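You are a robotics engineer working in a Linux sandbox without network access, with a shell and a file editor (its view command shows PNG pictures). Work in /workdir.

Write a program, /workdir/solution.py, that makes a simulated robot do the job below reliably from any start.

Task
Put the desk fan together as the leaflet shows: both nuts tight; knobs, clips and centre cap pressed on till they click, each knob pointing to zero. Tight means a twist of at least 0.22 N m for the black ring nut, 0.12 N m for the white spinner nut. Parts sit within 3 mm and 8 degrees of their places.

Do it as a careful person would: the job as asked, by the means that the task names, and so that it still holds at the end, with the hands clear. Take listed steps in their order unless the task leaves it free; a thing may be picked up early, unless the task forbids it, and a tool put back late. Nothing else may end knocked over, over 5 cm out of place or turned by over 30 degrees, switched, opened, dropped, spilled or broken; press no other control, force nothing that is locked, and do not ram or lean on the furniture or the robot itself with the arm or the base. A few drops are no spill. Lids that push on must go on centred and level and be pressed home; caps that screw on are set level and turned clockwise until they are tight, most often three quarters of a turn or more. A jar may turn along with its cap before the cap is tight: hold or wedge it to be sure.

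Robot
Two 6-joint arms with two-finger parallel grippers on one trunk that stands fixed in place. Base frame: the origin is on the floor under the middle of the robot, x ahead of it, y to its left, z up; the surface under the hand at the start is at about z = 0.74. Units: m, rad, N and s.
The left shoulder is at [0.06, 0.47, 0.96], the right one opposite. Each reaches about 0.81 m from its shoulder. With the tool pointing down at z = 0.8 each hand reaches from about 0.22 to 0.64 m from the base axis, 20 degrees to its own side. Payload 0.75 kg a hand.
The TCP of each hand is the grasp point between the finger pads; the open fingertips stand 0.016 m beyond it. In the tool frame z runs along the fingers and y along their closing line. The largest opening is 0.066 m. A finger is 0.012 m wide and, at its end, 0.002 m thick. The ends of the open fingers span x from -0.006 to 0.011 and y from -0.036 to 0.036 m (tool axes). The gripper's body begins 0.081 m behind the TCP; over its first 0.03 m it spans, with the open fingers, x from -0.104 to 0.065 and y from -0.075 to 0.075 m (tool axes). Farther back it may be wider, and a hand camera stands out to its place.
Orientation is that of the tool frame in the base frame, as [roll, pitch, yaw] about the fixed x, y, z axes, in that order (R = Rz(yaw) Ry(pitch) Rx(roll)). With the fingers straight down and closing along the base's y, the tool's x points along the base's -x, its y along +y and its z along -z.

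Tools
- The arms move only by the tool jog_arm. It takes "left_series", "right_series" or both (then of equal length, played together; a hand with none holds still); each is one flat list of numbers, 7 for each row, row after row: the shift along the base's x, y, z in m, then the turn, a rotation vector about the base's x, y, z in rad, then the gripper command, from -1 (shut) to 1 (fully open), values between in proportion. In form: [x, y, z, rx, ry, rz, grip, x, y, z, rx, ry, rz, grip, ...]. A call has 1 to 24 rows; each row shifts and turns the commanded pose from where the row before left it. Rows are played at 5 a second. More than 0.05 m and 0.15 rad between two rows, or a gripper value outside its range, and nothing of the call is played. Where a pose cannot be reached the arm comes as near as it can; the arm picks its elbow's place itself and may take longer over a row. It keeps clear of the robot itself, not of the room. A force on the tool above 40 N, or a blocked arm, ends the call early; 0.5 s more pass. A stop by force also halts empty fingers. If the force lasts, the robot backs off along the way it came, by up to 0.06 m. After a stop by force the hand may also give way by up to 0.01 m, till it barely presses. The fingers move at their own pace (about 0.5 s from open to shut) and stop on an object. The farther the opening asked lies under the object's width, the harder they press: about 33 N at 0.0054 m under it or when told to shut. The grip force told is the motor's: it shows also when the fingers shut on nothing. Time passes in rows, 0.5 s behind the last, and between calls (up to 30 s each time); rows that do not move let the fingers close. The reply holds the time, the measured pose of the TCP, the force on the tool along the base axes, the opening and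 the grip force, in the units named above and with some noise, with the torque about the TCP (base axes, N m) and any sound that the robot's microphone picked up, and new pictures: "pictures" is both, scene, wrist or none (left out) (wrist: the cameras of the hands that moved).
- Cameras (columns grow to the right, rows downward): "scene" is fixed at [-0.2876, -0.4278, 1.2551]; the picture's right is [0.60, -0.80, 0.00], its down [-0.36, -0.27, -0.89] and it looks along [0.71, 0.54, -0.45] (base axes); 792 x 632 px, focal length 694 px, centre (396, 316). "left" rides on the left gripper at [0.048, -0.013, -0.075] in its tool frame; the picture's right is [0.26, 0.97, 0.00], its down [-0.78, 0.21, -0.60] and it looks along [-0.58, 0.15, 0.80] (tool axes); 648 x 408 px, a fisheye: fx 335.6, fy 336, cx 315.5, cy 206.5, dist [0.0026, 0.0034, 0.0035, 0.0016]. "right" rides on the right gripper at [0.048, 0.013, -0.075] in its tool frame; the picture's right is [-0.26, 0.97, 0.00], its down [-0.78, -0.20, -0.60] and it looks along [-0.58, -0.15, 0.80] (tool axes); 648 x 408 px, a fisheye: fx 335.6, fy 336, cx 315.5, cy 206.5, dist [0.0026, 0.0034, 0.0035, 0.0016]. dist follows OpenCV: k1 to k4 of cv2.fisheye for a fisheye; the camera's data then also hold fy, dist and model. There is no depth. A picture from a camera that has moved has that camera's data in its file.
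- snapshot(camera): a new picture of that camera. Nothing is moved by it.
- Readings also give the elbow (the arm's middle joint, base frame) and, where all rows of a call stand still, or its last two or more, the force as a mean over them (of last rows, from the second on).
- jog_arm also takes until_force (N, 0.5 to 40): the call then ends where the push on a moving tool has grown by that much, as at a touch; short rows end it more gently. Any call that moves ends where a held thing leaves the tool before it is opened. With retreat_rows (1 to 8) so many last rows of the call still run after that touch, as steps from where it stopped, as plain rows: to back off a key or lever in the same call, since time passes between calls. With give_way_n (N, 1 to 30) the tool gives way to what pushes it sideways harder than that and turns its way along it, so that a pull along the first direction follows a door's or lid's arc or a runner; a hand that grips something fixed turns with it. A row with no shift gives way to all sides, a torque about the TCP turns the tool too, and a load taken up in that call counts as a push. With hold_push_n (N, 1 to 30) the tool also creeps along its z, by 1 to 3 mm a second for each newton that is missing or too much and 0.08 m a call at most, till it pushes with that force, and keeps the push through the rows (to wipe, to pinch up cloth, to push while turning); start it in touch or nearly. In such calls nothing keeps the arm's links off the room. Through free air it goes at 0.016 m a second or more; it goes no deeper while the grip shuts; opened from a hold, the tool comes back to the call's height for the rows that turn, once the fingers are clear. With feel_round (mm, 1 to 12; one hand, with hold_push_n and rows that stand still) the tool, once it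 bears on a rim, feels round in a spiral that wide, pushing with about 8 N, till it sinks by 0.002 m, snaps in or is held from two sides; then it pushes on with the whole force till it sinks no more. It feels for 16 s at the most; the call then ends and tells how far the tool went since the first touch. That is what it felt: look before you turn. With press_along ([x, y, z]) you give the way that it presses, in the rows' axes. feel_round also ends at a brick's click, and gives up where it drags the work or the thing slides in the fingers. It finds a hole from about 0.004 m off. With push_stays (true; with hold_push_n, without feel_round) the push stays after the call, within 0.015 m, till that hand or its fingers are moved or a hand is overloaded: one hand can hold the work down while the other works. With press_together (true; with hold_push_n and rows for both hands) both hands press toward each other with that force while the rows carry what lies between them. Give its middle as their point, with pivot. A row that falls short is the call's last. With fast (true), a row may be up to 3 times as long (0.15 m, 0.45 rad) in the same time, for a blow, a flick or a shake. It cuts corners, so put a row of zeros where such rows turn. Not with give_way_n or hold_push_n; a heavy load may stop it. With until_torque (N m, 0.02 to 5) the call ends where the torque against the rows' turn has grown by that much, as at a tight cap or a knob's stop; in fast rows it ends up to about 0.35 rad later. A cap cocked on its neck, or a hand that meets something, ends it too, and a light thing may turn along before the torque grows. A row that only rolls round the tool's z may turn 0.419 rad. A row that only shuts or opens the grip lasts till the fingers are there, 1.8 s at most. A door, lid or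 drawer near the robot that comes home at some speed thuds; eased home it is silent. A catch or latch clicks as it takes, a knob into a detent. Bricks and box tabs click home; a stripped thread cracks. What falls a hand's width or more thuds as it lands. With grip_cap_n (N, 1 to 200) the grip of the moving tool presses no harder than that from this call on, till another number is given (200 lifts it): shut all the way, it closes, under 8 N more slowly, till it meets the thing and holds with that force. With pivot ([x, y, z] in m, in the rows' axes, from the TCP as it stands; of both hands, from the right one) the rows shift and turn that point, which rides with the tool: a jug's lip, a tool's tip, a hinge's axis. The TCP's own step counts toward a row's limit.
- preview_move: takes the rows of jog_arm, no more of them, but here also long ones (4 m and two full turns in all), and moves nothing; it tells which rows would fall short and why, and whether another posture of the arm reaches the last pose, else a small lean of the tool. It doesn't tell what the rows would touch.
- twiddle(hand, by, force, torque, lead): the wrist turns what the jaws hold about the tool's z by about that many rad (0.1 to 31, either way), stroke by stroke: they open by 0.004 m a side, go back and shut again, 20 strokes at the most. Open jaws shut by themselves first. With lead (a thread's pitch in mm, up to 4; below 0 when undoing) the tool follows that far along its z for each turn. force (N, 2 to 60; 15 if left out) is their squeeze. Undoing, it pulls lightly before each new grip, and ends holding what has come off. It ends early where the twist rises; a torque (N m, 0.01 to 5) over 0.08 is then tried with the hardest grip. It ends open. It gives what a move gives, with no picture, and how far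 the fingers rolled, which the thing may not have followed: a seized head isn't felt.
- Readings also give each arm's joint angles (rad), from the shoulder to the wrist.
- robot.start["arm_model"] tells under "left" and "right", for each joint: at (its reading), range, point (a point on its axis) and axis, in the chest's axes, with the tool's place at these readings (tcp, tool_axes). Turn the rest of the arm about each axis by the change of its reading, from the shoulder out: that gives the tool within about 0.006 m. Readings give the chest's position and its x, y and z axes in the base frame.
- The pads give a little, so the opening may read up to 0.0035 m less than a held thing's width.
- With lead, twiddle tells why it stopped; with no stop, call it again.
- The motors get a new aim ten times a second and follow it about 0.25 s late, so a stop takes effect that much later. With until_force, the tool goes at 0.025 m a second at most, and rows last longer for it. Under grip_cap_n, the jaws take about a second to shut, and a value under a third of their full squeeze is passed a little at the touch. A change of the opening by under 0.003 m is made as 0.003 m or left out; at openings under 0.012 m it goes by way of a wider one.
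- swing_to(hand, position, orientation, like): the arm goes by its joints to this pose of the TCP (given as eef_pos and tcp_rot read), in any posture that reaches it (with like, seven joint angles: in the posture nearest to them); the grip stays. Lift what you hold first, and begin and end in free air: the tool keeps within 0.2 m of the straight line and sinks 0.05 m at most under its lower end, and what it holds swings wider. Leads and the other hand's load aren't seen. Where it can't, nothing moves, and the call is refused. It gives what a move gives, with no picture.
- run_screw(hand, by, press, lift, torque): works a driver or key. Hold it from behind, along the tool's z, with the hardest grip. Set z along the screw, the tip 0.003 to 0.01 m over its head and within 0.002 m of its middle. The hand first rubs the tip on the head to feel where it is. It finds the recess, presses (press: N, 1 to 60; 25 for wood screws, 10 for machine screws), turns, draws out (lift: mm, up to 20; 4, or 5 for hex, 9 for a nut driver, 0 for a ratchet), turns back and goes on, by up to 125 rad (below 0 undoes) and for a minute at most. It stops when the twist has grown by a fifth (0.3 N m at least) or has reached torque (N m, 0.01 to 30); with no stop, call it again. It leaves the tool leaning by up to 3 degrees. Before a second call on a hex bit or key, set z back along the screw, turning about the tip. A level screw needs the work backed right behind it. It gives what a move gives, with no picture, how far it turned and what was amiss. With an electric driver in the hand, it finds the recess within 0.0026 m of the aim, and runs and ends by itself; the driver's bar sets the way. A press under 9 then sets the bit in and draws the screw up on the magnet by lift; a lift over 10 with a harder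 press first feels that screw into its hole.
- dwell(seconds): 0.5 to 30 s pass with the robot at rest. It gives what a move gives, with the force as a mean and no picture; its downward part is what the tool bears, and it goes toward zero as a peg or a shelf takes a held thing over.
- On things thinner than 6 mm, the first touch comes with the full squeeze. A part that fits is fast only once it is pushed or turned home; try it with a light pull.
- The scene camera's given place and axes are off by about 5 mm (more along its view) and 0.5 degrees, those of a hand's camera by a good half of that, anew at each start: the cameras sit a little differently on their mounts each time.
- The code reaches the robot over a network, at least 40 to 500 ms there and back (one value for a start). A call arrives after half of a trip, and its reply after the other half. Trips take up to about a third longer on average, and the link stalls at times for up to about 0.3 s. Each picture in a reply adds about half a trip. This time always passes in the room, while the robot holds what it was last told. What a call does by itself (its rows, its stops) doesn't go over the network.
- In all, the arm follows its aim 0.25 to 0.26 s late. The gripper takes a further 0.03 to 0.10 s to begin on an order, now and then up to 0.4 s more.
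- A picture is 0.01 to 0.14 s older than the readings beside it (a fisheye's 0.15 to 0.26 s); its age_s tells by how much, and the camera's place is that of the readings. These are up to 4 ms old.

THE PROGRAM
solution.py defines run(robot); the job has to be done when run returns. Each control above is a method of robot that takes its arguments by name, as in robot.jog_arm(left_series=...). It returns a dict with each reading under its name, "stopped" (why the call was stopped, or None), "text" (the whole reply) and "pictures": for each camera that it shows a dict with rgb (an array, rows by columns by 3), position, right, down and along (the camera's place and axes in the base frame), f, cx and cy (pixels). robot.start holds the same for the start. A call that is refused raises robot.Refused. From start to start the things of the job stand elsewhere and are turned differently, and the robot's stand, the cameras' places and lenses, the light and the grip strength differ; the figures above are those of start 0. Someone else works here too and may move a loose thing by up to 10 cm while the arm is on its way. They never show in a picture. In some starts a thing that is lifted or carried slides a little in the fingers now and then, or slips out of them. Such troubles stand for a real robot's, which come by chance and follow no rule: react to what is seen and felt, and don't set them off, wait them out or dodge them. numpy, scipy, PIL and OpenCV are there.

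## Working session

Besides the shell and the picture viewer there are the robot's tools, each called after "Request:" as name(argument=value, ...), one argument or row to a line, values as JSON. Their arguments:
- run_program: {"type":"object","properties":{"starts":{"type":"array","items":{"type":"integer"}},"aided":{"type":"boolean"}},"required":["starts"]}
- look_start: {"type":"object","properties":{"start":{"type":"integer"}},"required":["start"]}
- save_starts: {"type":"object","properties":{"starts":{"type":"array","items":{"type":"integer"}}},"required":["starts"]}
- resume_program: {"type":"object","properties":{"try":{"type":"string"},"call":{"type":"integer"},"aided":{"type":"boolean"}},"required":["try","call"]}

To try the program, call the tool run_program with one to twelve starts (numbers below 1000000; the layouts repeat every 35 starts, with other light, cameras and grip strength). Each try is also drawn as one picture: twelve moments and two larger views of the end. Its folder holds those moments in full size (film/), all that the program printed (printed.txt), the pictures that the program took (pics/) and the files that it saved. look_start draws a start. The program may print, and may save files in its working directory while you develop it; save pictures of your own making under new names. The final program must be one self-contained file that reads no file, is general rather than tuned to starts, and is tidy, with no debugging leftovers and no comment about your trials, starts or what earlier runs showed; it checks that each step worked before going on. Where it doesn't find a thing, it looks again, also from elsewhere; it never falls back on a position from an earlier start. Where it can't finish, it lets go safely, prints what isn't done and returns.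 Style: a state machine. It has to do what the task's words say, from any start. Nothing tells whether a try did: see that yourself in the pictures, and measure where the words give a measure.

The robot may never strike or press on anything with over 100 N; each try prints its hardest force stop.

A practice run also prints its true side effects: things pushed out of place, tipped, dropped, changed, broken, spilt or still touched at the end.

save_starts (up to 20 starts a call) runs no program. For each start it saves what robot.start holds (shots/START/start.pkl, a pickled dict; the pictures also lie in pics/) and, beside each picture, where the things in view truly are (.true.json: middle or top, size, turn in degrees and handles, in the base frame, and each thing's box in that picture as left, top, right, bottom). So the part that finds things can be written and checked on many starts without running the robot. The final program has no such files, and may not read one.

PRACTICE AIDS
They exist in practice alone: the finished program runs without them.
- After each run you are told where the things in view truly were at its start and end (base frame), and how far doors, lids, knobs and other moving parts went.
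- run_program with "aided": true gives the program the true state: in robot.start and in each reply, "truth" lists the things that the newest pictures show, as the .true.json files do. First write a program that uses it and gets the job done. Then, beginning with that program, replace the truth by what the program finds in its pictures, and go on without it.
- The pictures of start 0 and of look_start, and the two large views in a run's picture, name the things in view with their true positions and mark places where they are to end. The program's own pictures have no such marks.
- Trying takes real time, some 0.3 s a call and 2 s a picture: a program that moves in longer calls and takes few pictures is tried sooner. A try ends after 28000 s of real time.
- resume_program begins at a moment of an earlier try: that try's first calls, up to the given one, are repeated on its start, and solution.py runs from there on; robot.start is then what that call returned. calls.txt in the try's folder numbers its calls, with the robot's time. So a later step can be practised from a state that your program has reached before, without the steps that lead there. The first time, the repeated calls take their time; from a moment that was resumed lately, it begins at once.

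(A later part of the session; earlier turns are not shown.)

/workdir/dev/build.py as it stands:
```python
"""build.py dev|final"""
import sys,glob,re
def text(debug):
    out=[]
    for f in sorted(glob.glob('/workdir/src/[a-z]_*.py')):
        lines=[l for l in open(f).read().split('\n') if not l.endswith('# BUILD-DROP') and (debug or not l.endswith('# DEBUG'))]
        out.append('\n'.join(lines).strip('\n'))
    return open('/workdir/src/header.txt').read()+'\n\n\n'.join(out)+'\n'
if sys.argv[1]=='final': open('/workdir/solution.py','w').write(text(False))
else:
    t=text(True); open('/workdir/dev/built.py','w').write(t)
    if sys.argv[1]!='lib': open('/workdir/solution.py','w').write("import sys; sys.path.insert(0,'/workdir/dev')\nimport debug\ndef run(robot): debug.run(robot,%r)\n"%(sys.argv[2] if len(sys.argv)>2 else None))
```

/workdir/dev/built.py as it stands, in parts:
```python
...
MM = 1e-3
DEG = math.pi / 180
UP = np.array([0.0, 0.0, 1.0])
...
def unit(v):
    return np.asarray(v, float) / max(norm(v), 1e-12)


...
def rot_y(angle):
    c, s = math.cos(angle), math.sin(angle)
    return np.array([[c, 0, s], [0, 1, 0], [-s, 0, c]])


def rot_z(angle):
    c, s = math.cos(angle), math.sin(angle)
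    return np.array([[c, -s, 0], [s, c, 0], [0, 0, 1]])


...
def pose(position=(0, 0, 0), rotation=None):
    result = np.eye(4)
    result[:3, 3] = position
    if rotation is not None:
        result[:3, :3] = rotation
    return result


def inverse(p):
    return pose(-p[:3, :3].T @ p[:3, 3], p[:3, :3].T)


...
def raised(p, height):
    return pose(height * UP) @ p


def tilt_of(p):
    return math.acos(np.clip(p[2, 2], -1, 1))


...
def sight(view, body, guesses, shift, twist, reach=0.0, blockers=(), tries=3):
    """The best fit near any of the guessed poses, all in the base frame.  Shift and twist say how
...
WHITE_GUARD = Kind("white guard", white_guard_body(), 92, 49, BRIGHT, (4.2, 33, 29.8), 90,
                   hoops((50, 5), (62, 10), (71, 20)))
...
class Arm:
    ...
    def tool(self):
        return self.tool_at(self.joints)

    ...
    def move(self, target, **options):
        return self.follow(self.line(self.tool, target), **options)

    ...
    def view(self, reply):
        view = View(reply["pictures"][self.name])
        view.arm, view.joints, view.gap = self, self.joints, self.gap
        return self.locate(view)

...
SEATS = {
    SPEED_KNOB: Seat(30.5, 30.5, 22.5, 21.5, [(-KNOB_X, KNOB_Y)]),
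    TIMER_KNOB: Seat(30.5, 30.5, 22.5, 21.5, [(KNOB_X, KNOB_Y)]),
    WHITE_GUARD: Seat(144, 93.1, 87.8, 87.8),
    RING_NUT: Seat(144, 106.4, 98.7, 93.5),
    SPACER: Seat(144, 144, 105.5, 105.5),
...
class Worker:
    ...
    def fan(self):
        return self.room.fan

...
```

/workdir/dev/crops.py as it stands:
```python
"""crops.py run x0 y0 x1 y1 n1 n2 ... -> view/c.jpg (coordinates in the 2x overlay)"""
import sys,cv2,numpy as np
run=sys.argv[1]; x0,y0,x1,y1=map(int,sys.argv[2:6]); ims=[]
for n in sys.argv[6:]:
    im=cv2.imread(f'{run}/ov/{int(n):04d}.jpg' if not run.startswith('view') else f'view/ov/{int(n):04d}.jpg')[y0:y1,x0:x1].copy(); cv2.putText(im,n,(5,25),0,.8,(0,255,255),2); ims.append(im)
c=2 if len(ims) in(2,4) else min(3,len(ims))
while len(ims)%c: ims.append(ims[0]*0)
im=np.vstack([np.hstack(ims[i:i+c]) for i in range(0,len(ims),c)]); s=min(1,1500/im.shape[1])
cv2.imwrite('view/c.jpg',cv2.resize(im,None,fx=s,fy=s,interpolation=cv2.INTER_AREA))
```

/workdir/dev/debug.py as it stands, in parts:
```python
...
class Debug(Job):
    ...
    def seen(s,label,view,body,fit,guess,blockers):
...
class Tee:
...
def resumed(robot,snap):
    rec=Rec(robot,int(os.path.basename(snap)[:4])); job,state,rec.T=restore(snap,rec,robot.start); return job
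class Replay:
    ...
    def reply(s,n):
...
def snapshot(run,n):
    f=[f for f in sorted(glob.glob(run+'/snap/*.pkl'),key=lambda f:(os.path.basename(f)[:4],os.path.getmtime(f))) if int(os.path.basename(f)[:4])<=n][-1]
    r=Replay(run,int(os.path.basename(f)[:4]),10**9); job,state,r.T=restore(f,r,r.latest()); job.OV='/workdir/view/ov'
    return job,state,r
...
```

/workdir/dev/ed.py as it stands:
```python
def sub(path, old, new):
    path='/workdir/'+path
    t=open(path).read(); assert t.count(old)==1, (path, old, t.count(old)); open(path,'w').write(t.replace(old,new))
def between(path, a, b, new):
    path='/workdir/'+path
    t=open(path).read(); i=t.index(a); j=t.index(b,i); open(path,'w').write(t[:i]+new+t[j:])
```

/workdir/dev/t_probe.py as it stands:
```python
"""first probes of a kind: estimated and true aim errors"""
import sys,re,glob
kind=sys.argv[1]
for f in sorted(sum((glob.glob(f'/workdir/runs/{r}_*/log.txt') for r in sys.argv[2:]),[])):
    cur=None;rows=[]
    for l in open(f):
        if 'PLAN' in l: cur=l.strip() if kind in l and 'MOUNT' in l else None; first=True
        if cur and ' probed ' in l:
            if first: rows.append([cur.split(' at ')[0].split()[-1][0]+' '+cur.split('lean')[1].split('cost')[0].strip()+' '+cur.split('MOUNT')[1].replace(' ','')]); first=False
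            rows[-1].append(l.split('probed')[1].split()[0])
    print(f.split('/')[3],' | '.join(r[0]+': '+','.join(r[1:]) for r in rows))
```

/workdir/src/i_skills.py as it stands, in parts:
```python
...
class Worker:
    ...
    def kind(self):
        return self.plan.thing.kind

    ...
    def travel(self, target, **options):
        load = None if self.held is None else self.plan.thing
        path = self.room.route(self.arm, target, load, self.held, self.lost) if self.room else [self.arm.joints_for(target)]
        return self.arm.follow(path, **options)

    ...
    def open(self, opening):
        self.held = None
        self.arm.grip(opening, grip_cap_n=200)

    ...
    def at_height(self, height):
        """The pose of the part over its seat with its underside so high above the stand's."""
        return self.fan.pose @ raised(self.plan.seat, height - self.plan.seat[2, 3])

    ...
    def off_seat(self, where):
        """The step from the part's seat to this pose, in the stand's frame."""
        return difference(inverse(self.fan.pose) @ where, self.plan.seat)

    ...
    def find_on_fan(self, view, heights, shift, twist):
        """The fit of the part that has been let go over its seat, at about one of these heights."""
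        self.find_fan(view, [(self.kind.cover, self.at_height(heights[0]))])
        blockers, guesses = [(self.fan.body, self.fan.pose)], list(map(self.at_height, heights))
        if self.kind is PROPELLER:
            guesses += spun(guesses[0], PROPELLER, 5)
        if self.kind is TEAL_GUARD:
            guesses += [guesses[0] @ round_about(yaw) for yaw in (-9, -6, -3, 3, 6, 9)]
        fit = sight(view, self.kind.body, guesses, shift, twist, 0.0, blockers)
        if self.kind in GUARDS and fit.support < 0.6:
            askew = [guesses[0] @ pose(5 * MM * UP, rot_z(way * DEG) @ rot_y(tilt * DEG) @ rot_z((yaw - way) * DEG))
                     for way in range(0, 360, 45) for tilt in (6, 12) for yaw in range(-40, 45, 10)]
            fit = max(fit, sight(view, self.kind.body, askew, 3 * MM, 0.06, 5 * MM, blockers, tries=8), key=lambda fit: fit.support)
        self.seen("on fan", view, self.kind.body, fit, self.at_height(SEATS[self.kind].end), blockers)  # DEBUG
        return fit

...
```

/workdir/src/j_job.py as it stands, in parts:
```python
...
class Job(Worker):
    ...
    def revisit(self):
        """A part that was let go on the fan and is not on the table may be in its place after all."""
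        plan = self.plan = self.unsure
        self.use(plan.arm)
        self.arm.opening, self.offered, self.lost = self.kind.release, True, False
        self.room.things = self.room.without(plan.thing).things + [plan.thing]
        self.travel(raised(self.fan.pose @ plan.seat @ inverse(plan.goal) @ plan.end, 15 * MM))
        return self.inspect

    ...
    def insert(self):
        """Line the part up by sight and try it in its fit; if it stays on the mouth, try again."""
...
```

```bash
cd /workdir; cut -c1-170 runs/052_start119/log.txt | grep -v "  fan sup\|held sup" | head -50
```

```text
[273] == recover t=883 cpu=0
[275] == survey t=885 cpu=0
[304]   gauge [69, 68] [ 1.  -0.  -0.1 -1.7  1.9  1.9] [ 0.2  0.3 -0.6  0.7 -0.1  6. ] F=[  5.5 -15.5   2.1] gap=66.0 
   stand [348.8 -16. ] -86 things whi(468,305) tea(542,-235) pro(337,126) rin(625,354) cen(331,-244) spi(325,281) spa(423,183) cli(502,57) cli(407,-189) cli(597,-110) cli
[309] == choose t=1058 cpu=62
   PLAN white guard left at [468.8 305.6] lean -0 cost 0.0 MOUNT [0. 0.]
[309] == rehearse t=1058 cpu=63
[311] == approach t=1083 cpu=63
[312]   loose sup 0.88/326 d [-0.3  0.2  0.4  0.3 -0.3 89.9] at [468.5 305.8 748.4] yaw 160 tilt 0 TRUE [473. 303. 772.] yaw -111.0 tilt 0
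[313]   loose sup 0.87/354 d [ 0.6 -0.3  0.2 -0.3 -0.5 90. ] at [469.  305.5 748.6] yaw 159 tilt 0 TRUE [473. 303. 772.] yaw -111.0 tilt 0
[313] == take t=1091 cpu=64
[317]   shut [ 2.8 73.5 46.8] F=[-3.5  1.7  0.2] gap=2.4 
[318] == offer t=1102 cpu=64
[321] == insert t=1113 cpu=65
[325]   aimed [-0.1  0.2  5.5  3.7 11.3  0.7] F=[ 2.5 -6.3  0. ] gap=2.4 TRUE-seat [-0.9  0.5 10.7] yaw -1 tilt 0
[326]   probed 3.6 F=[-0.4 -1.1  5.1] gap=2.4 TRUE-seat [0.1 0.5 5.7] yaw -0 tilt 2
[335]   aimed [ 0.5  0.4  7.6 -1.1  4.8 -0.7] F=[ 2.2 -5.1 -1. ] gap=2.4 TRUE-seat [-0.9  0.5 12.7] yaw -0 tilt 0
[336]   probed 1.9 F=[ 0.  -2.7  5.6] gap=2.5 TRUE-seat [-1.9  1.5  5.7] yaw 1 tilt 3
[342]   aimed [-0.3 -0.2  7.3 -1.4 10.5 -4.1] F=[ 1.9 -4.5  0.4] gap=2.4 TRUE-seat [-1.9 -0.5 12.7] yaw -1 tilt 0
[343]   probed 1.7 F=[ 0.3 -1.2  6.1] gap=2.5 TRUE-seat [-2.9  0.5  4.7] yaw -0 tilt 3
[352]   aimed [ 0.1  0.6  4.4 -6.4 -6.1 -0.3] F=[-0.8  3.2 -2.1] gap=2.4 TRUE-seat [-1.9  1.5  8.7] yaw -1 tilt 1
[353]   probed 2.8 F=[-1.4 -1.6  6.8] gap=2.5 TRUE-seat [-2.9  1.5  4.7] yaw -1 tilt 3
[363]   aimed [  0.1  -1.2   6.3 -14.4   1.8   1.8] F=[-0.7  1.7 -2.1] gap=2.4 TRUE-seat [-0.9 -0.5 10.7] yaw 1 tilt 1
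[364]   probed 1.4 F=[ 0.5 -1.4  5.4] gap=2.5 TRUE-seat [-2.9 -0.5  3.7] yaw 1 tilt 3
[369]   aimed [ 0.1 -0.2  5.7 -0.9  2.8  2.4] F=[ 0.7 -2.9 -0.8] gap=2.4 TRUE-seat [-0.9  0.5 10.7] yaw -1 tilt 0
[370]   probed 0.9 F=[-0.1 -1.4  4.7] gap=2.5 TRUE-seat [-1.9  0.5  3.7] yaw -0 tilt 3
[376]   aimed [-0.9  0.2  4.  -5.9  1.4  2.3] F=[ 3.1 -5.6 -1. ] gap=2.4 TRUE-seat [-2.9  1.5  9.7] yaw -0 tilt 1
[377]   probed 1.7 F=[-0.4 -0.4  5.5] gap=2.5 TRUE-seat [-3.9  1.5  5.7] yaw -0 tilt 4
[388]   aimed [ 0.3  0.3  5.5  6.5 -3.7  2.3] F=[-1.5  2.7 -2.9] gap=2.4 TRUE-seat [-0.9  0.5 10.7] yaw -1 tilt 0
[389]   probed -0.2 F=[ 0.3 -0.4  2.8] gap=2.4 TRUE-seat [-0.9  0.5  0.7] yaw -0 tilt 1
[390]   seated 1.0 F=[ 0.3 -0.4  2.8] gap=2.4 TRUE-seat [-0.9  0.5  0.7] yaw -0 tilt 1
[392] == inspect t=1272 cpu=90
[393]   on fan sup 0.78/284 d [ 0.4  0.1  0.5 -0.   0.1 -0.3]  TRUE-seat [ 0.1  0.5 -0.3] yaw -0 tilt 0
[393] == choose t=1274 cpu=91
Not done: ring nut, spacer, propeller, spinner nut, teal guard, clip, clip, clip, clip, centre cap
```

```bash
cd /workdir; grep -c '!!' runs/052_start119/log.txt; python dev/t_probe.py "white guard" 046 047 048 | sed 's/\[0.0.\]//' | tr '\n' ';'; n=$(awk '/PLAN white guard.*MOUNT/{f=1} f&&/== insert/{print; exit}' runs/048_start118/log.txt | sed 's/\[\([0-9]*\)\].*/\1/'); echo; echo $n; cat > solution.py <<EOF
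import sys; sys.path.insert(0,'/workdir/dev')
import debug, glob
def run(robot):
    sys.stdout=debug.Tee()
    job=debug.resumed(robot,'/workdir/runs/048_start118/snap/0${n}_insert.pkl'); job.STOP=3
    job.arm.move(debug.pose((0.004,-0.003,0.005))@job.arm.tool,rest=1); job.open(0.02); job.offered=False; job.lost=True
    job.run(job.recover)
EOF
```

```text
0
046_start108 l -0 : 2.2,1.9,-0.1,2.0,1.0;046_start109 l -0 : 0.3;046_start110 l -0 : 0.7;046_start111 l -0 : 0.8;046_start112 l -0 : 2.2,0.6;046_start113 l -0 : 1.3;046_start114 l -0 : 0.6;046_start115 l -0 : 0.8;047_start120 l -0 : 0.6;047_start121 l -0 : 1.7;047_start122 l -0 : 1.2;047_start124 l -0 : 0.4;047_start127 l -0 : 3.9,1.2;047_start130 ;047_start135 l -0 : -0.1;047_start137 l -0 : 3.3,1.3;048_start116 l -0 : 2.6,2.5,-0.1;048_start117 l -0 : 2.7,0.2;048_start118 l -0 : 1.1;048_start119 ;048_start123 l -0 : 2.9,2.6,2.4,2.4,2.1,0.3;048_start125 l -0 : 0.8;048_start126 l -0 : 2.4;048_start130 l -0 : 2.0,0.8;
196
```

Request:
resume_program(
  try="runs/048_start118",
  call=196,
  aided=true,
)

```text
start 118: the program ran to its end; ended at 1521 s after 245 calls; force stops 0; side effects: none; picture: runs/053_start118/film.png
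truly, at the start (base frame, m): desk fan stand middle [0.485, 0.05, 0.82], turned -90.0 degrees; small white guard middle [0.51, 0.238, 0.772], turned -10.0 degrees; hub spacer middle [0.503, 0.415, 0.752], turned -178.0 degrees; small orange propeller middle [0.335, 0.291, 0.758], turned 102.0 degrees; small teal guard middle [0.51, -0.116, 0.77], turned -174.0 degrees; black speed knob middle [0.27, 0.087, 0.753], turned 30.0 degrees; red timer knob middle [0.333, 0.08, 0.756], turned 169.0 degrees; black ring nut middle [0.624, 0.09, 0.753], turned 103.0 degrees; white spinner nut middle [0.633, 0.18, 0.753], turned 73.0 degrees; rim clip middle [0.532, -0.257, 0.754], turned -50.0 degrees; rim clip middle [0.311, -0.191, 0.754], turned -66.0 degrees; rim clip middle [0.403, -0.148, 0.754], turned -134.0 degrees; rim clip middle [0.418, -0.295, 0.754], turned 86.0 degrees; centre cap middle [0.319, -0.239, 0.755], turned 161.0 degrees; grey work board middle [0.452, 0.05, 0.744], turned -90.0 degrees
truly, at the end (base frame, m): desk fan stand middle [0.332, 0.01, 0.82], turned -98.0 degrees; small white guard middle [0.348, -0.01, 0.868], turned 80.0 degrees; hub spacer middle [0.503, 0.415, 0.752], turned -178.0 degrees; small orange propeller middle [0.335, 0.29, 0.758], turned 102.0 degrees; small teal guard middle [0.51, -0.116, 0.77], turned -174.0 degrees; black speed knob middle [0.293, 0.048, 0.777], turned -98.0 degrees; red timer knob middle [0.284, -0.015, 0.777], turned -98.0 degrees; black ring nut middle [0.624, 0.09, 0.753], turned 103.0 degrees; rim clip middle [0.532, -0.257, 0.754], turned -50.0 degrees; rim clip middle [0.311, -0.191, 0.754], turned -66.0 degrees; rim clip middle [0.403, -0.148, 0.754], turned -134.0 degrees; rim clip middle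 [0.418, -0.295, 0.754], turned 86.0 degrees; centre cap middle [0.319, -0.239, 0.755], turned 161.0 degrees; purple plug middle [0.543, 0.541, 0.746], turned 90.0 degrees; red plug middle [0.543, 0.583, 0.746], turned 90.0 degrees; white plug middle [0.543, 0.625, 0.746], turned 90.0 degrees
Setback in step 'inspect': the white guard is not in its place
Setback in step 'inspect': the white guard is not in its place
Setback in step 'inspect': the white guard is not in its place
Setback in step 'inspect': the white guard is not in its place
Setback in step 'inspect': the white guard is not in its place
Setback in step 'inspect': the white guard is not in its place
Setback in step 'inspect': the white guard is not in its place
Setback in step 'inspect': the white guard is not in its place
Setback in step 'inspect': the white guard is not in its place
Not done: white guard, ring nut, spacer, propeller, spinner nut, teal guard, clip, clip, clip, clip, centre ca
```

```bash
cd /workdir; cut -c1-170 runs/053_start118/log.txt | grep -v "  fan sup\|held sup" | head -50
```

```text
[198] == recover t=525 cpu=1
[201] == survey t=529 cpu=1
[230]   gauge [44, 39] [-2.2  0.4 -0.4  4.5 -1.6 -0.7] [-1.5  0.7 -0.1  2.   1.4  2.1] F=[  5.5 -12.7   3.1] gap=65.9 
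   stand [352.3  14. ] -95 things tea(509,-119) pro(341,284) rin(627,84) cen(316,-240) spi(637,175)/36 spa(508,411) cli(311,-192) cli(416,-298) cli(402,-149) cli(529,-263
[230] == revisit t=639 cpu=41
[231] == inspect t=668 cpu=41
[232]   on fan sup 0.30/199 d [  2.5   0.4   8.   -3.6   3.8 -19.9]  TRUE-seat [18.1 -3.1  7.7] yaw 2 tilt 29
Setback in step 'inspect': the white guard is not in its place
[232] == recover t=669 cpu=43
[235] == survey t=676 cpu=43
[248] == revisit t=717 cpu=54
[250] == inspect t=736 cpu=54
[251]   on fan sup 0.34/207 d [ 3.1 -4.3  7.2  0.3 15.6  7.1]  TRUE-seat [18.1 -1.7  7.7] yaw 4 tilt 29
Setback in step 'inspect': the white guard is not in its place
[251] == recover t=738 cpu=56
[254] == survey t=744 cpu=56
[267] == revisit t=786 cpu=66
[269] == inspect t=804 cpu=67
[270]   on fan sup 0.28/203 d [  2.4   0.9   6.8  12.4  -2.1 -11.4]  TRUE-seat [18.1 -2.7  7.7] yaw 5 tilt 29
Setback in step 'inspect': the white guard is not in its place
[270] == recover t=806 cpu=69
[273] == survey t=812 cpu=69
[302]   gauge [51, 46] [-2.2  0.4 -0.5  4.5 -1.6 -0.8] [-1.5  0.6 -0.   2.   1.4  2.1] F=[  6.  -14.4   2.1] gap=65.9 
   stand [352.3  11.9] -96 things tea(509,-118) pro(340,284) rin(628,84) cen(317,-241) spi(641,171)/30 spa(508,411) cli(415,-298) cli(529,-262) cli(402,-149) cli(310,-192
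[313] == revisit t=984 cpu=117
[315] == inspect t=1010 cpu=118
[316]   on fan sup 0.25/193 d [-0.9 -3.   6.1 12.2  0.6 -3.5]  TRUE-seat [ -9.9 -16.7   7.7] yaw 43 tilt 31
Setback in step 'inspect': the white guard is not in its place
[316] == recover t=1012 cpu=120
[319] == survey t=1018 cpu=120
[332] == revisit t=1060 cpu=133
[334] == inspect t=1081 cpu=133
[335]   on fan sup 0.27/184 d [-2.2 -1.9  4.9 11.8 -0.3  0.8]  TRUE-seat [-10.9 -15.7   7.7] yaw 43 tilt 31
Setback in step 'inspect': the white guard is not in its place
[335] == recover t=1083 cpu=136
[338] == survey t=1090 cpu=136
[351] == revisit t=1132 cpu=148
[353] == inspect t=1153 cpu=148
[354]   on fan sup 0.28/176 d [-1.9 -2.9  5.  12.2 -2.5 -2.9]  TRUE-seat [-10.9 -15.7   7.7] yaw 43 tilt 31
Setback in step 'inspect': the white guard is not in its place
[354] == recover t=1154 cpu=151
[357] == survey t=1161 cpu=151
[386]   gauge [55, 50] [-2.2  0.4 -0.5  4.5 -1.6 -0.8] [-1.4  0.6 -0.   2.   1.4  2.1] F=[  5.3 -12.    2.3] gap=65.9 
   stand [352.7  12.2] -96 things tea(509,-118) pro(340,284) rin(627,84) cen(317,-241) spi(641,171)/31 spa(508,412) cli(310,-192) cli(414,-299) cli(530,-261) cli(403,-150
[397] == revisit t=1342 cpu=207
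[399] == inspect t=1367 cpu=207
[400]   on fan sup 0.29/183 d [-2.5 -4.9  8.4  5.5 -0.8 -1.8]  TRUE-seat [ -5.8 -16.9   7.7] yaw -2 tilt 29
Setback in step 'inspect': the white guard is not in its place
[400] == recover t=1369 cpu=210
[403] == survey t=1375 cpu=210
```

```bash
cd /workdir; cat > /tmp/t.py <<'EOF'
import sys,time; sys.path.insert(0,'/workdir/dev')
import debug; from debug import *
for n in (231,250,315):
    job,state,r=debug.snapshot('runs/053_start118',n); d=r.reply(n+1); job.link.latest=d; view=job.arm.view(d)
    g=job.at_height(SEATS[WHITE_GUARD].end); bl=[(job.fan.body,job.fan.pose)]
    for tilts,reach,tries in (((8,18,28),12,12),((8,18,28),20,24)):
        t=time.time()
        askew=[g@pose(tilt*.3*MM*UP,rot_z(way*DEG)@rot_y(tilt*DEG)@rot_z((yaw-way)*DEG)) for way in range(0,360,30) for tilt in tilts for yaw in range(-40,45,10)]
        fit=sight(view,WHITE_GUARD.body,askew,6*MM,0.1,reach*MM,bl,tries=tries)
        print(n,reach,round(fit.support,2),fit.count,job.off_seat(fit.pose)*U,'tilt',tilt_of(fit.pose)/DEG,round(time.time()-t,1))
    job.seen('x',view,WHITE_GUARD.body,fit,g,bl)
EOF
python /tmp/t.py; python dev/crops.py view 0 0 1296 816 231 315
```

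```text
231 12 0.75 250 [  3.1   7.5  10.  -28.4  -0.8   2.1] tilt 28.376672657989545 5.4
231 20 0.75 250 [  3.1   7.5  10.  -28.4  -0.8   2.1] tilt 28.380259455946696 5.8
[231]   x sup 0.75/250 d [ 7.1 -3.8 10.   1.9 28.3  2.1]  
250 12 0.76 255 [  3.6   7.3  10.2 -28.4  -1.    2.7] tilt 28.347339046728674 4.7
250 20 0.76 254 [  3.6   7.3  10.3 -28.4  -0.9   2.9] tilt 28.307416788537825 5.3
[250]   x sup 0.76/254 d [ 6.9 -4.2 10.3  1.8 28.3  2.8]  
315 12 0.34 241 [ 5.8  5.2  8.  22.1 16.6 40.4] tilt 27.01862371096131 5.3
315 20 0.39 173 [-11.4   5.1  -2.3   7.6  28.1 -19.3] tilt 28.923586366225344 6.0
[315]   x sup 0.39/173 d [  6.3  10.8  -2.3  27.1 -10.5 -19.3]  
```

View /workdir/view/c.jpg

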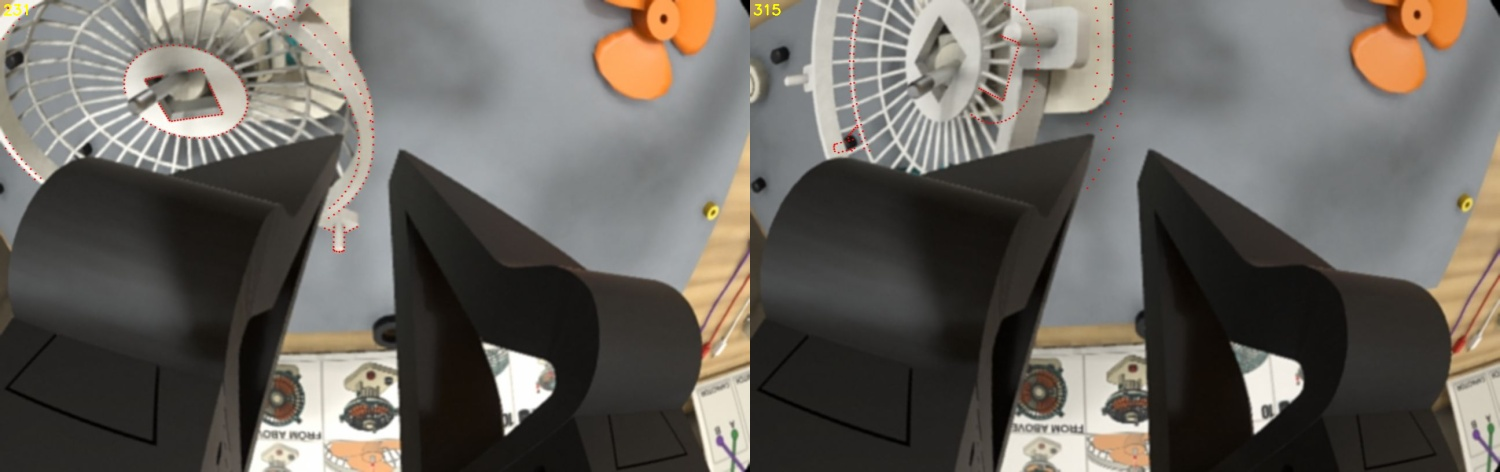

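```bash
cd /workdir; cat > /tmp/e4.py <<'EOF'
import sys; sys.path.insert(0,'/workdir/dev')
from ed import *
between('src/i_skills.py', '''            askew = [guesses[0]''', '''        self.seen("on fan"''', '''            askew = [guesses[0] @ pose(0.3 * tilt * MM * UP, rot_z(way * DEG) @ rot_y(tilt * DEG) @ rot_z((yaw - way) * DEG))
                     for way in range(0, 360, 30) for tilt in (8, 18, 28) for yaw in range(-40, 45, 10)]
            fit = max(fit, sight(view, self.kind.body, askew, 6 * MM, 0.1, 12 * MM, blockers, tries=12), key=lambda fit: fit.support)
''')
sub('src/j_job.py', '''        self.travel(raised(self.fan.pose @ plan.seat @ inverse(plan.goal) @ plan.end, 15 * MM))
''', '''        self.travel(self.at_height(SEATS[self.kind].top + 8 * MM) @ inverse(plan.goal) @ plan.end)
''')
EOF
python /tmp/e4.py; python dev/build.py lib; cat solution.py | head -6 | tail -3
```

```text
    sys.stdout=debug.Tee()
    job=debug.resumed(robot,'/workdir/runs/048_start118/snap/0196_insert.pkl'); job.STOP=3
    job.arm.move(debug.pose((0.004,-0.003,0.005))@job.arm.tool,rest=1); job.open(0.02); job.offered=False; job.lost=True
```

Request:
resume_program(
  try="runs/048_start118",
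  call=196,
  aided=true,
)

```text
start 118: the program ran to its end; ended at 729 s after 63 calls; force stops 0; side effects: none; picture: runs/054_start118/film.png
truly, at the start (base frame, m): desk fan stand middle [0.485, 0.05, 0.82], turned -90.0 degrees; small white guard middle [0.51, 0.238, 0.772], turned -10.0 degrees; hub spacer middle [0.503, 0.415, 0.752], turned -178.0 degrees; small orange propeller middle [0.335, 0.291, 0.758], turned 102.0 degrees; small teal guard middle [0.51, -0.116, 0.77], turned -174.0 degrees; black speed knob middle [0.27, 0.087, 0.753], turned 30.0 degrees; red timer knob middle [0.333, 0.08, 0.756], turned 169.0 degrees; black ring nut middle [0.624, 0.09, 0.753], turned 103.0 degrees; white spinner nut middle [0.633, 0.18, 0.753], turned 73.0 degrees; rim clip middle [0.532, -0.257, 0.754], turned -50.0 degrees; rim clip middle [0.311, -0.191, 0.754], turned -66.0 degrees; rim clip middle [0.403, -0.148, 0.754], turned -134.0 degrees; rim clip middle [0.418, -0.295, 0.754], turned 86.0 degrees; centre cap middle [0.319, -0.239, 0.755], turned 161.0 degrees; grey work board middle [0.452, 0.05, 0.744], turned -90.0 degrees
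truly, at the end (base frame, m): desk fan stand middle [0.33, 0.017, 0.82], turned -95.0 degrees; small white guard middle [0.352, 0.015, 0.86], turned -4.0 degrees; hub spacer middle [0.503, 0.415, 0.752], turned -178.0 degrees; small orange propeller middle [0.335, 0.29, 0.758], turned 102.0 degrees; small teal guard middle [0.51, -0.116, 0.77], turned -174.0 degrees; black speed knob middle [0.289, 0.052, 0.777], turned -95.0 degrees; red timer knob middle [0.283, -0.011, 0.777], turned -95.0 degrees; black ring nut middle [0.624, 0.09, 0.753], turned 103.0 degrees; white spinner nut middle [0.633, 0.18, 0.753], turned 75.0 degrees; rim clip middle [0.532, -0.257, 0.754], turned -50.0 degrees; rim clip middle [0.311, -0.191, 0.754], turned -66.0 degrees; rim clip middle [0.403, -0.148, 0.754], turned -134.0 degrees; rim clip middle [0.418, -0.295, 0.754], turned 86.0 degrees; centre cap middle [0.319, -0.239, 0.755], turned 161.0 degrees; grey work board middle [0.452, 0.05, 0.744], turned -90.0 degrees; leaflet middle [0.761, 0.113, 0.873], turned -89.0 degrees
Not done: ring nut, spacer, propeller, spinner nut, teal guard, clip, clip, clip, clip, centre cap
```

```bash
cd /workdir; cut -c1-150 runs/054_start118/log.txt | grep -v "  fan sup" | head -36
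```

```text
[198] == recover t=525 cpu=0
[201] == survey t=529 cpu=0
[230]   gauge [45, 37] [-2.1  0.4 -0.4  4.5 -1.6 -0.7] [-1.5  0.5  0.1  2.   1.3  2.1] F=[  6.3 -13.2   2.4] gap=65.9 
   stand [352.1  13.9] -95 things tea(509,-119) pro(341,284) rin(627,84) cen(316,-241) spi(637,174)/31 spa(508,411) cli(416,-297) cli(310,-192) cli(40
[230] == revisit t=639 cpu=45
[231] == inspect t=672 cpu=45
[232]   on fan sup 0.81/299 d [ 6.6 -3.7  9.   2.  28.3  1.6]  TRUE-seat [18.1 -3.1  7.7] yaw 2 tilt 29
[232] == retake t=674 cpu=50
[242]   shut [ -1.8 -73.7  45.7] F=[12.4 -9.  -0.3] gap=0.7 
[243]   held sup 0.75/186 d [ 0.4  0.8 -0.7 -0.5  0.8 -0.1]  
[243] == offer t=698 cpu=51
[244]   held sup 0.83/186 d [-0.2  0.1  0.2  0.2 -0.2  0.2]  
[246] == insert t=706 cpu=52
[248]   held sup 0.85/177 d [-0.   0.1  0.   0.2 -0.1  0.1]  
[254]   aimed [-0.4 -0.   7.3 16.  -0.5  5. ] F=[ 0.9 -0.3 -1.5] gap=0.7 TRUE-seat [-0.9  0.9 12.7] yaw 1 tilt 0
[255]   probed 1.4 F=[ 0.8 -0.5  3.1] gap=0.7 TRUE-seat [ 0.1 -0.1  0.7] yaw -0 tilt 1
[256]   held sup 0.79/160 d [-0.1 -0.3 -0.6 -0.5 -0.2  0.1]  
[256]   seated 0.2 F=[ 0.8 -0.5  3.1] gap=0.7 TRUE-seat [ 0.1 -0.1  0.7] yaw -0 tilt 1
[258] == inspect t=727 cpu=53
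[259]   on fan sup 0.84/149 d [ 0.7 -0.6 -0.5  0.1 -0.1  0.7]  TRUE-seat [ 0.1 -0.1 -0.3] yaw 1 tilt 0
[259] == choose t=728 cpu=54
Not done: ring nut, spacer, propeller, spinner nut, teal guard, clip, clip, clip, clip, centre cap
```

```bash
cd /workdir; n=$(awk '/PLAN clip.*MOUNT \[59.6 59.6/{f=1} f&&/== insert/{print; exit}' runs/048_start118/log.txt | sed 's/\[\([0-9]*\)\].*/\1/'); echo $n; cat > solution.py <<EOF
import sys; sys.path.insert(0,'/workdir/dev')
import debug, glob
from debug import *
def run(robot):
    sys.stdout=debug.Tee()
    job=debug.resumed(robot,'/workdir/runs/048_start118/snap/0${n}_insert.pkl'); job.STOP=10
    out=unit((job.arm.tool[:3,3]-job.fan.pose[:3,3])*[1,1,0])
    job.arm.move(pose(out*0.025)@job.arm.tool,rest=1); job.arm.move(raised(job.arm.tool,-.05),rest=1); job.open(0.02); job.arm.move(raised(job.arm.tool,.05),rest=1)
    job.room.things=[job.plan.thing]+[t for t in job.room.things if t is not job.plan.thing]
    job.offered=False; job.lost=True
    job.run(job.recover)
EOF
```

```text
606
```

Request:
resume_program(
  try="runs/048_start118",
  call=606,
  aided=true,
)

```text
start 118: the program ran to its end; ended at 1554 s after 59 calls; force stops 0; side effects: none; picture: runs/055_start118/film.png
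truly, at the start (base frame, m): desk fan stand middle [0.485, 0.05, 0.82], turned -90.0 degrees; small white guard middle [0.51, 0.238, 0.772], turned -10.0 degrees; hub spacer middle [0.503, 0.415, 0.752], turned -178.0 degrees; small orange propeller middle [0.335, 0.291, 0.758], turned 102.0 degrees; small teal guard middle [0.51, -0.116, 0.77], turned -174.0 degrees; black speed knob middle [0.27, 0.087, 0.753], turned 30.0 degrees; red timer knob middle [0.333, 0.08, 0.756], turned 169.0 degrees; black ring nut middle [0.624, 0.09, 0.753], turned 103.0 degrees; white spinner nut middle [0.633, 0.18, 0.753], turned 73.0 degrees; rim clip middle [0.532, -0.257, 0.754], turned -50.0 degrees; rim clip middle [0.311, -0.191, 0.754], turned -66.0 degrees; rim clip middle [0.403, -0.148, 0.754], turned -134.0 degrees; rim clip middle [0.418, -0.295, 0.754], turned 86.0 degrees; centre cap middle [0.319, -0.239, 0.755], turned 161.0 degrees; grey work board middle [0.452, 0.05, 0.744], turned -90.0 degrees
truly, at the end (base frame, m): desk fan stand middle [0.334, 0.019, 0.82], turned -93.0 degrees; small white guard middle [0.356, 0.018, 0.86], turned -3.0 degrees; small orange propeller middle [0.355, 0.023, 0.872], turned 101.0 degrees; small teal guard middle [0.356, 0.017, 0.894], turned 177.0 degrees; black speed knob middle [0.292, 0.053, 0.777], turned -93.0 degrees; red timer knob middle [0.288, -0.011, 0.777], turned -93.0 degrees; black ring nut middle [0.356, 0.018, 0.846], turned 172.0 degrees; white spinner nut middle [0.356, 0.018, 0.89], turned 156.0 degrees; rim clip middle [0.268, -0.1, 0.746], turned -94.0 degrees; rim clip middle [0.311, -0.191, 0.754], turned -66.0 degrees; rim clip middle [0.428, -0.07, 0.754], turned -19.0 degrees; rim clip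 middle [0.412, -0.045, 0.883], turned -167.0 degrees; centre cap middle [0.319, -0.239, 0.755], turned 161.0 degrees; grey work board middle [0.452, 0.05, 0.744], turned -90.0 degrees; leaflet middle [0.761, 0.113, 0.873], turned -89.0 degrees; purple plug middle [0.543, 0.541, 0.746], turned 90.0 degrees
Not done: clip, clip, centre cap
```

```bash
cd /workdir; cut -c1-170 runs/055_start118/log.txt | grep -v "  fan sup\|bear" | head -50
```

```text
[609] !! heard: thud
[610] == recover t=1394 cpu=1
[613] == survey t=1398 cpu=1
[637]   turn sup 0.37/110 d [-61.4  27.4  -0.1   0.3   0.1  17.4]  
[637]   turn sup 0.58/203 d [ 4.  -1.  -0.6 -0.2  0.1  1.7]  
[637]   turn sup 0.41/208 d [27.9 -3.4 -0.8  0.2 -0.5  0.1]  
[637]   turn sup 0.53/73 d [106.6  96.1   0.4   0.2   0.   -2.6]  
[637]   turn sup 0.37/183 d [-9.  11.8  1.1  0.2  0.3 22.1]  
[637]   turn sup 0.40/226 d [14.5 11.   0.  -0.2 -0.3  0.1]  
[637]   turn sup 0.42/225 d [-13.6  33.9   0.    0.2  -0.4  27. ]  
[637]   turn sup 0.59/262 d [5.7 1.3 0.3 0.2 0.2 2. ]  
   stand [359.4  15.5] -94 things cen(316,-241) cli(310,-192) cli(417,-298) cli(270,-100)/45 13
[637] == choose t=1481 cpu=19
   PLAN clip right at [ 417.2 -298.8] lean -0 cost 0.8 MOUNT [59.6 59.6]
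[638] == approach t=1504 cpu=20
[639]   loose sup 0.96/62 d [-2.1  0.6 -0.2 -0.  -0.1  0. ] at [ 415.1 -298.2  747.6] yaw -0 tilt 0 TRUE [ 418. -295.  754.] yaw 86.0 tilt 0
[640]   loose sup 0.92/62 d [-0.8 -0.4  1.7  0.3  0.2  0. ] at [ 414.3 -298.6  749.3] yaw 0 tilt 0 TRUE [ 418. -295.  754.] yaw 86.0 tilt 0
[640] == take t=1510 cpu=20
[647]   shut [ 2.4 -0.  21.2] F=[-3.6 -2.  -0.5] gap=11.5 
[648]   held sup 0.95/24 d [ 0.4 -0.2 -0.4 -0.7 -0.3  0. ]  
[648] == offer t=1524 cpu=21
[650]   held sup 0.70/24 d [ 0.1  0.   0.   0.1 -0.3 -0. ]  
[650] == insert t=1531 cpu=21
[652]   held sup 0.74/24 d [-0.1 -0.  -0.2  0.1 -0.1  0. ]  
[657]   aimed [ 0.3 -0.3  3.5 -1.1  5.5 -4.9] F=[ 7.7 10.2  1.3] gap=11.5 TRUE-seat [-0.4 -1.2 11.7] yaw 0 tilt 1
[658]   probed -1.8 F=[5.6 7.3 8. ] gap=11.5 TRUE-seat [-0.4 -0.2  0.7] yaw 0 tilt 1
[659]   seated -2.0 F=[5.6 7.3 8. ] gap=11.5 TRUE-seat [-0.4 -0.2  0.7] yaw 0 tilt 1
[659] == press t=1545 cpu=21
[662] !! heard: snap
[664] == inspect t=1552 cpu=21
[665]   on fan sup 0.62/62 d [ 0.5 -0.   1.2  0.4 -0.1  0. ]  TRUE-seat [-0.4 -0.2 -0.3] yaw 0 tilt 0
[665] == choose t=1554 cpu=21
Not done: clip, clip, centre cap
```

```bash
cd /workdir; sed -i 's/job.STOP=10/job.fan.parts.pop()/' solution.py; grep -n pop solution.py
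```

```text
6:    job=debug.resumed(robot,'/workdir/runs/048_start118/snap/0606_insert.pkl'); job.fan.parts.pop()
```

Request:
resume_program(
  try="runs/048_start118",
  call=606,
  aided=true,
)

```text
start 118: the program ran to its end; ended at 2042 s after 230 calls; force stops 0; side effects: none; picture: runs/056_start118/film.png
truly, at the start (base frame, m): desk fan stand middle [0.485, 0.05, 0.82], turned -90.0 degrees; small white guard middle [0.51, 0.238, 0.772], turned -10.0 degrees; hub spacer middle [0.503, 0.415, 0.752], turned -178.0 degrees; small orange propeller middle [0.335, 0.291, 0.758], turned 102.0 degrees; small teal guard middle [0.51, -0.116, 0.77], turned -174.0 degrees; black speed knob middle [0.27, 0.087, 0.753], turned 30.0 degrees; red timer knob middle [0.333, 0.08, 0.756], turned 169.0 degrees; black ring nut middle [0.624, 0.09, 0.753], turned 103.0 degrees; white spinner nut middle [0.633, 0.18, 0.753], turned 73.0 degrees; rim clip middle [0.532, -0.257, 0.754], turned -50.0 degrees; rim clip middle [0.311, -0.191, 0.754], turned -66.0 degrees; rim clip middle [0.403, -0.148, 0.754], turned -134.0 degrees; rim clip middle [0.418, -0.295, 0.754], turned 86.0 degrees; centre cap middle [0.319, -0.239, 0.755], turned 161.0 degrees; grey work board middle [0.452, 0.05, 0.744], turned -90.0 degrees
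truly, at the end (base frame, m): desk fan stand middle [0.335, 0.02, 0.82], turned -93.0 degrees; small white guard middle [0.357, 0.019, 0.86], turned -3.0 degrees; small orange propeller middle [0.355, 0.024, 0.872], turned 101.0 degrees; small teal guard middle [0.357, 0.019, 0.894], turned 177.0 degrees; black speed knob middle [0.292, 0.054, 0.777], turned -92.0 degrees; red timer knob middle [0.289, -0.01, 0.777], turned -93.0 degrees; black ring nut middle [0.357, 0.019, 0.846], turned 173.0 degrees; white spinner nut middle [0.356, 0.019, 0.89], turned 156.0 degrees; rim clip middle [0.419, 0.075, 0.883], turned 116.0 degrees; rim clip middle [0.413, -0.043, 0.883], turned 1.0 degrees; rim clip middle [0.3, 0.081, 0.883], turned -13.0 degrees; rim clip middle [0.294, -0.037, 0.883], turned 113.0 degrees; centre cap middle [0.357, 0.019, 0.912], turned 57.0 degrees; purple plug middle [0.543, 0.541, 0.746], turned 90.0 degrees; red plug middle [0.543, 0.583, 0.746], turned 90.0 degrees; white plug middle [0.543, 0.625, 0.746], turned 90.0 degrees
The fan is put together.
```

```bash
cd /workdir; cut -c1-170 runs/056_start118/log.txt | grep  "PLAN\|Setback\|things\|shut\|probed\|!!\|loose" | head -60
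```

```text
[609] !! heard: thud
   stand [357.5  14.2] -94 things cen(316,-241) cli(311,-192) cli(415,-299) cli(428,-71) cli(269,-100)/43 13
   PLAN clip right at [ 415.2 -299.7] lean -0 cost 0.8 MOUNT [ 59.6 -59.6]
[639]   loose sup 0.96/62 d [-0.4  1.7 -0.6  0.2 -0.1  0. ] at [ 414.8 -298.   747.5] yaw 0 tilt 0 TRUE [ 418. -295.  754.] yaw 86.0 tilt 0
[640]   loose sup 0.93/62 d [-0.2 -0.7  1.8 -0.1  0.2  0. ] at [ 414.6 -298.7  749.3] yaw 0 tilt 0 TRUE [ 418. -295.  754.] yaw 86.0 tilt 0
[646]   shut [ 1.6 -0.2 20.4] F=[1.6 0.2 0.1] gap=11.5 
[656]   probed 0.4 F=[-0.5 -0.1  5.2] gap=11.5 TRUE-seat [-0.3 -0.4  0.7] yaw 0 tilt 1
[661] !! heard: snap
   PLAN clip right at [ 311.4 -192.5] lean -0 cost 0.9 MOUNT [59.6 59.6]
[665]   loose sup 0.96/62 d [-1.6  0.9  0.1  0.1 -0.  -0. ] at [ 309.8 -191.6  748. ] yaw -0 tilt 0 TRUE [ 311. -191.  754.] yaw -66.0 tilt 0
[666]   loose sup 0.89/62 d [-1.1 -0.4  1.9  0.   0.4  0. ] at [ 308.7 -192.   749.9] yaw 0 tilt 0 TRUE [ 311. -191.  754.] yaw -66.0 tilt 0
[675]   shut [ 2.6  0.1 20.2] F=[ 0.  -0.7  0.1] gap=11.9 
[687]   probed -0.7 F=[3.4 5.1 5.8] gap=11.9 TRUE-seat [-0.4 -0.2  0.7] yaw 0 tilt 1
[690] !! heard: snap
   PLAN clip right at [428.9 -71.6] lean 48 cost 2.5 FERRY [520.  16.]
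[694]   loose sup 0.95/62 d [-1.9 -0.7  1.3 -0.  -0.1  0. ] at [426.9 -72.3 749.1] yaw -0 tilt 0 TRUE [412. -45. 883.] yaw 1.0 tilt 0
[695]   loose sup 0.94/62 d [ 0.3 -0.1 -1.1 -0.1  0.2 -0. ] at [427.2 -72.5 748. ] yaw -0 tilt 0 TRUE [428. -70. 754.] yaw -19.0 tilt 0
[702]   shut [ 8.6  0.3 17. ] F=[-1.5  0.1 -0.5] gap=11.9 
[709]   loose sup 0.94/62 d [ 0.7 -0.1 -1.7 -1.2  0.3 32. ] at [522.8  16.6 747.8] yaw -0 tilt 0 TRUE [522.  20. 754.] yaw -50.0 tilt 0
   PLAN clip left at [522.9  16.6] lean 30 cost 1.9 MOUNT [-59.6 -59.6]
[711]   loose sup 0.92/62 d [-0.9 -0.1  0.3  0.1 -0.1 32. ] at [522.   16.5 748. ] yaw -0 tilt 0 TRUE [522.  20. 754.] yaw -50.0 tilt 0
[719]   shut [ 7.9 -0.1 19.4] F=[ 5.3 -4.1  0.4] gap=11.9 
[732]   probed 1.0 F=[ 1.6 -0.7  3.3] gap=11.9 TRUE-seat [ 0.4 -0.5  2.7] yaw 0 tilt 0
[738] !! heard: snap
   PLAN clip right at [ 269.7 -100.4] lean -30 cost 4.1 FERRY [544.  16.]
[743]   loose sup 0.87/62 d [ -8.3   0.    3.3 -66.    0.  167.4] at [ 265.7 -100.4  747.4] yaw -0 tilt 0 TRUE [294. -37. 883.] yaw 113.0 tilt 0
   PLAN clip right at [ 265.7 -100.3] lean 48 cost 3.1 FERRY [544.  40.]
[744]   loose sup 0.80/62 d [  7.5   1.7  -0.4  -3.5 -89.8  -3.5] at [273.2 -98.7 747. ] yaw 175 tilt 90 TRUE [ 268. -100.  746.] yaw -94.0 tilt 90
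   PLAN clip right at [266.9 -98.2] lean 48 cost 5.8 FERRY [573.5  36.9]
[745]   loose sup 0.80/62 d [ 0.1  0.2 -0.2  6.  -0.7 -0.4] at [273.3 -98.5 746.8] yaw 175 tilt 90 TRUE [ 268. -100.  746.] yaw -94.0 tilt 90
[746]   loose sup 0.77/62 d [-13.2  -0.4   0.    0.6   9.4 179.5] at [260.1 -99.  746.8] yaw -6 tilt 90 TRUE [ 268. -100.  746.] yaw -94.0 tilt 90
   PLAN clip right at [266.4 -99.6] lean 48 cost 5.7 FERRY [562.5  43.1]
[747]   loose sup 0.70/62 d [  0.5   1.    0.3 113.8  -7.7   2.2] at [260.6 -97.9 747.1] yaw -2 tilt 90 TRUE [ 268. -100.  746.] yaw -94.0 tilt 90
[748]   loose sup 0.83/62 d [ -1.   -0.5  -0.2 113.7  -8.5  -2. ] at [259.6 -98.4 746.9] yaw -6 tilt 90 TRUE [ 268. -100.  746.] yaw -94.0 tilt 90
[756]   shut [ 8.7  6.  21. ] F=[-0.2  0.8  2.9] gap=12.2 
[764]   loose sup 0.94/62 d [ 11.4  -6.   -1.   75.7 126.5  96.6] at [573.6  36.  753.9] yaw 149 tilt 89 TRUE [566.  44. 754.] yaw -122.0 tilt 90
   PLAN clip left at [568.3  39.3] lean 30 cost 1.9 FERRY [425.3 162.2]
[766]   loose sup 0.97/62 d [  0.9  -2.1  -1.2 -41.   25.1  -1.3] at [574.5  33.9 752.7] yaw 147 tilt 90 TRUE [566.  44. 754.] yaw -122.0 tilt 90
[767]   loose sup 0.89/62 d [ -1.4   1.9   1.4 -40.4  26.    0.8] at [573.1  35.8 754. ] yaw 148 tilt 90 TRUE [566.  44. 754.] yaw -122.0 tilt 90
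[773]   shut [-1.6  1.3 16.2] F=[-4.2  3.7  0.7] gap=11.5 
[781]   loose sup 0.96/62 d [  0.7  -0.3  -0.2 -28.5 -34.5 162.4] at [431.5 163.6 749.3] yaw -0 tilt 0 TRUE [428. 164. 754.] yaw -48.0 tilt 0
   PLAN clip left at [431.5 163.6] lean -0 cost 0.8 MOUNT [-59.6  59.6]
[782]   loose sup 0.96/62 d [  0.1  -0.4  -1.5   0.2   0.3 168. ] at [431.6 163.1 747.8] yaw 0 tilt 0 TRUE [428. 164. 754.] yaw -48.0 tilt 0
[783]   loose sup 0.94/62 d [ -0.7  -0.1   1.7  -0.5   0.1 168. ] at [431.  163.  749.5] yaw -0 tilt 0 TRUE [428. 164. 754.] yaw -48.0 tilt 0
[787]   shut [ 2.9 -0.9 21.7] F=[-0.1 -0.4 -0.8] gap=11.5 
[794]   probed 5.5 F=[ 3.1 -3.9 14.3] gap=11.5 TRUE-seat [ 0.4 -1.6  6.7] yaw 0 tilt 4
[804]   probed 0.9 F=[ 0.3 -0.6  8.6] gap=11.5 TRUE-seat [ 0.4 -0.6  0.7] yaw 0 tilt 4
[808] !! heard: snap
   PLAN centre cap right at [ 316.8 -241. ] lean 10 cost 0.6 MOUNT [0. 0.]
[815]   loose sup 0.84/180 d [-2.4  1.2 -0.3  0.   0.6 -0. ] at [ 314.3 -239.8  747.4] yaw -0 tilt 1 TRUE [ 319. -239.  755.] yaw 161.0 tilt 0
[816]   loose sup 0.86/180 d [ 0.4  0.   1.9 -0.1 -0.   0. ] at [ 314.7 -239.8  749.2] yaw 0 tilt 1 TRUE [ 319. -239.  755.] yaw 161.0 tilt 0
[819]   shut [ 3.7 -0.1 20.5] F=[-0.1 -1.2  0.1] gap=36.7 
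[827]   probed -1.4 F=[1.8 2.4 3.3] gap=36.7 TRUE-seat [ 0.  -0.8  2.5] yaw 0 tilt 1
[832] !! heard: snap
```

```bash
cd /workdir; python dev/build.py dev; cp -r src /tmp/src_057; df -h . | tail -1
```

```text
/dev/vda        252G   32G   51G  39% /
```

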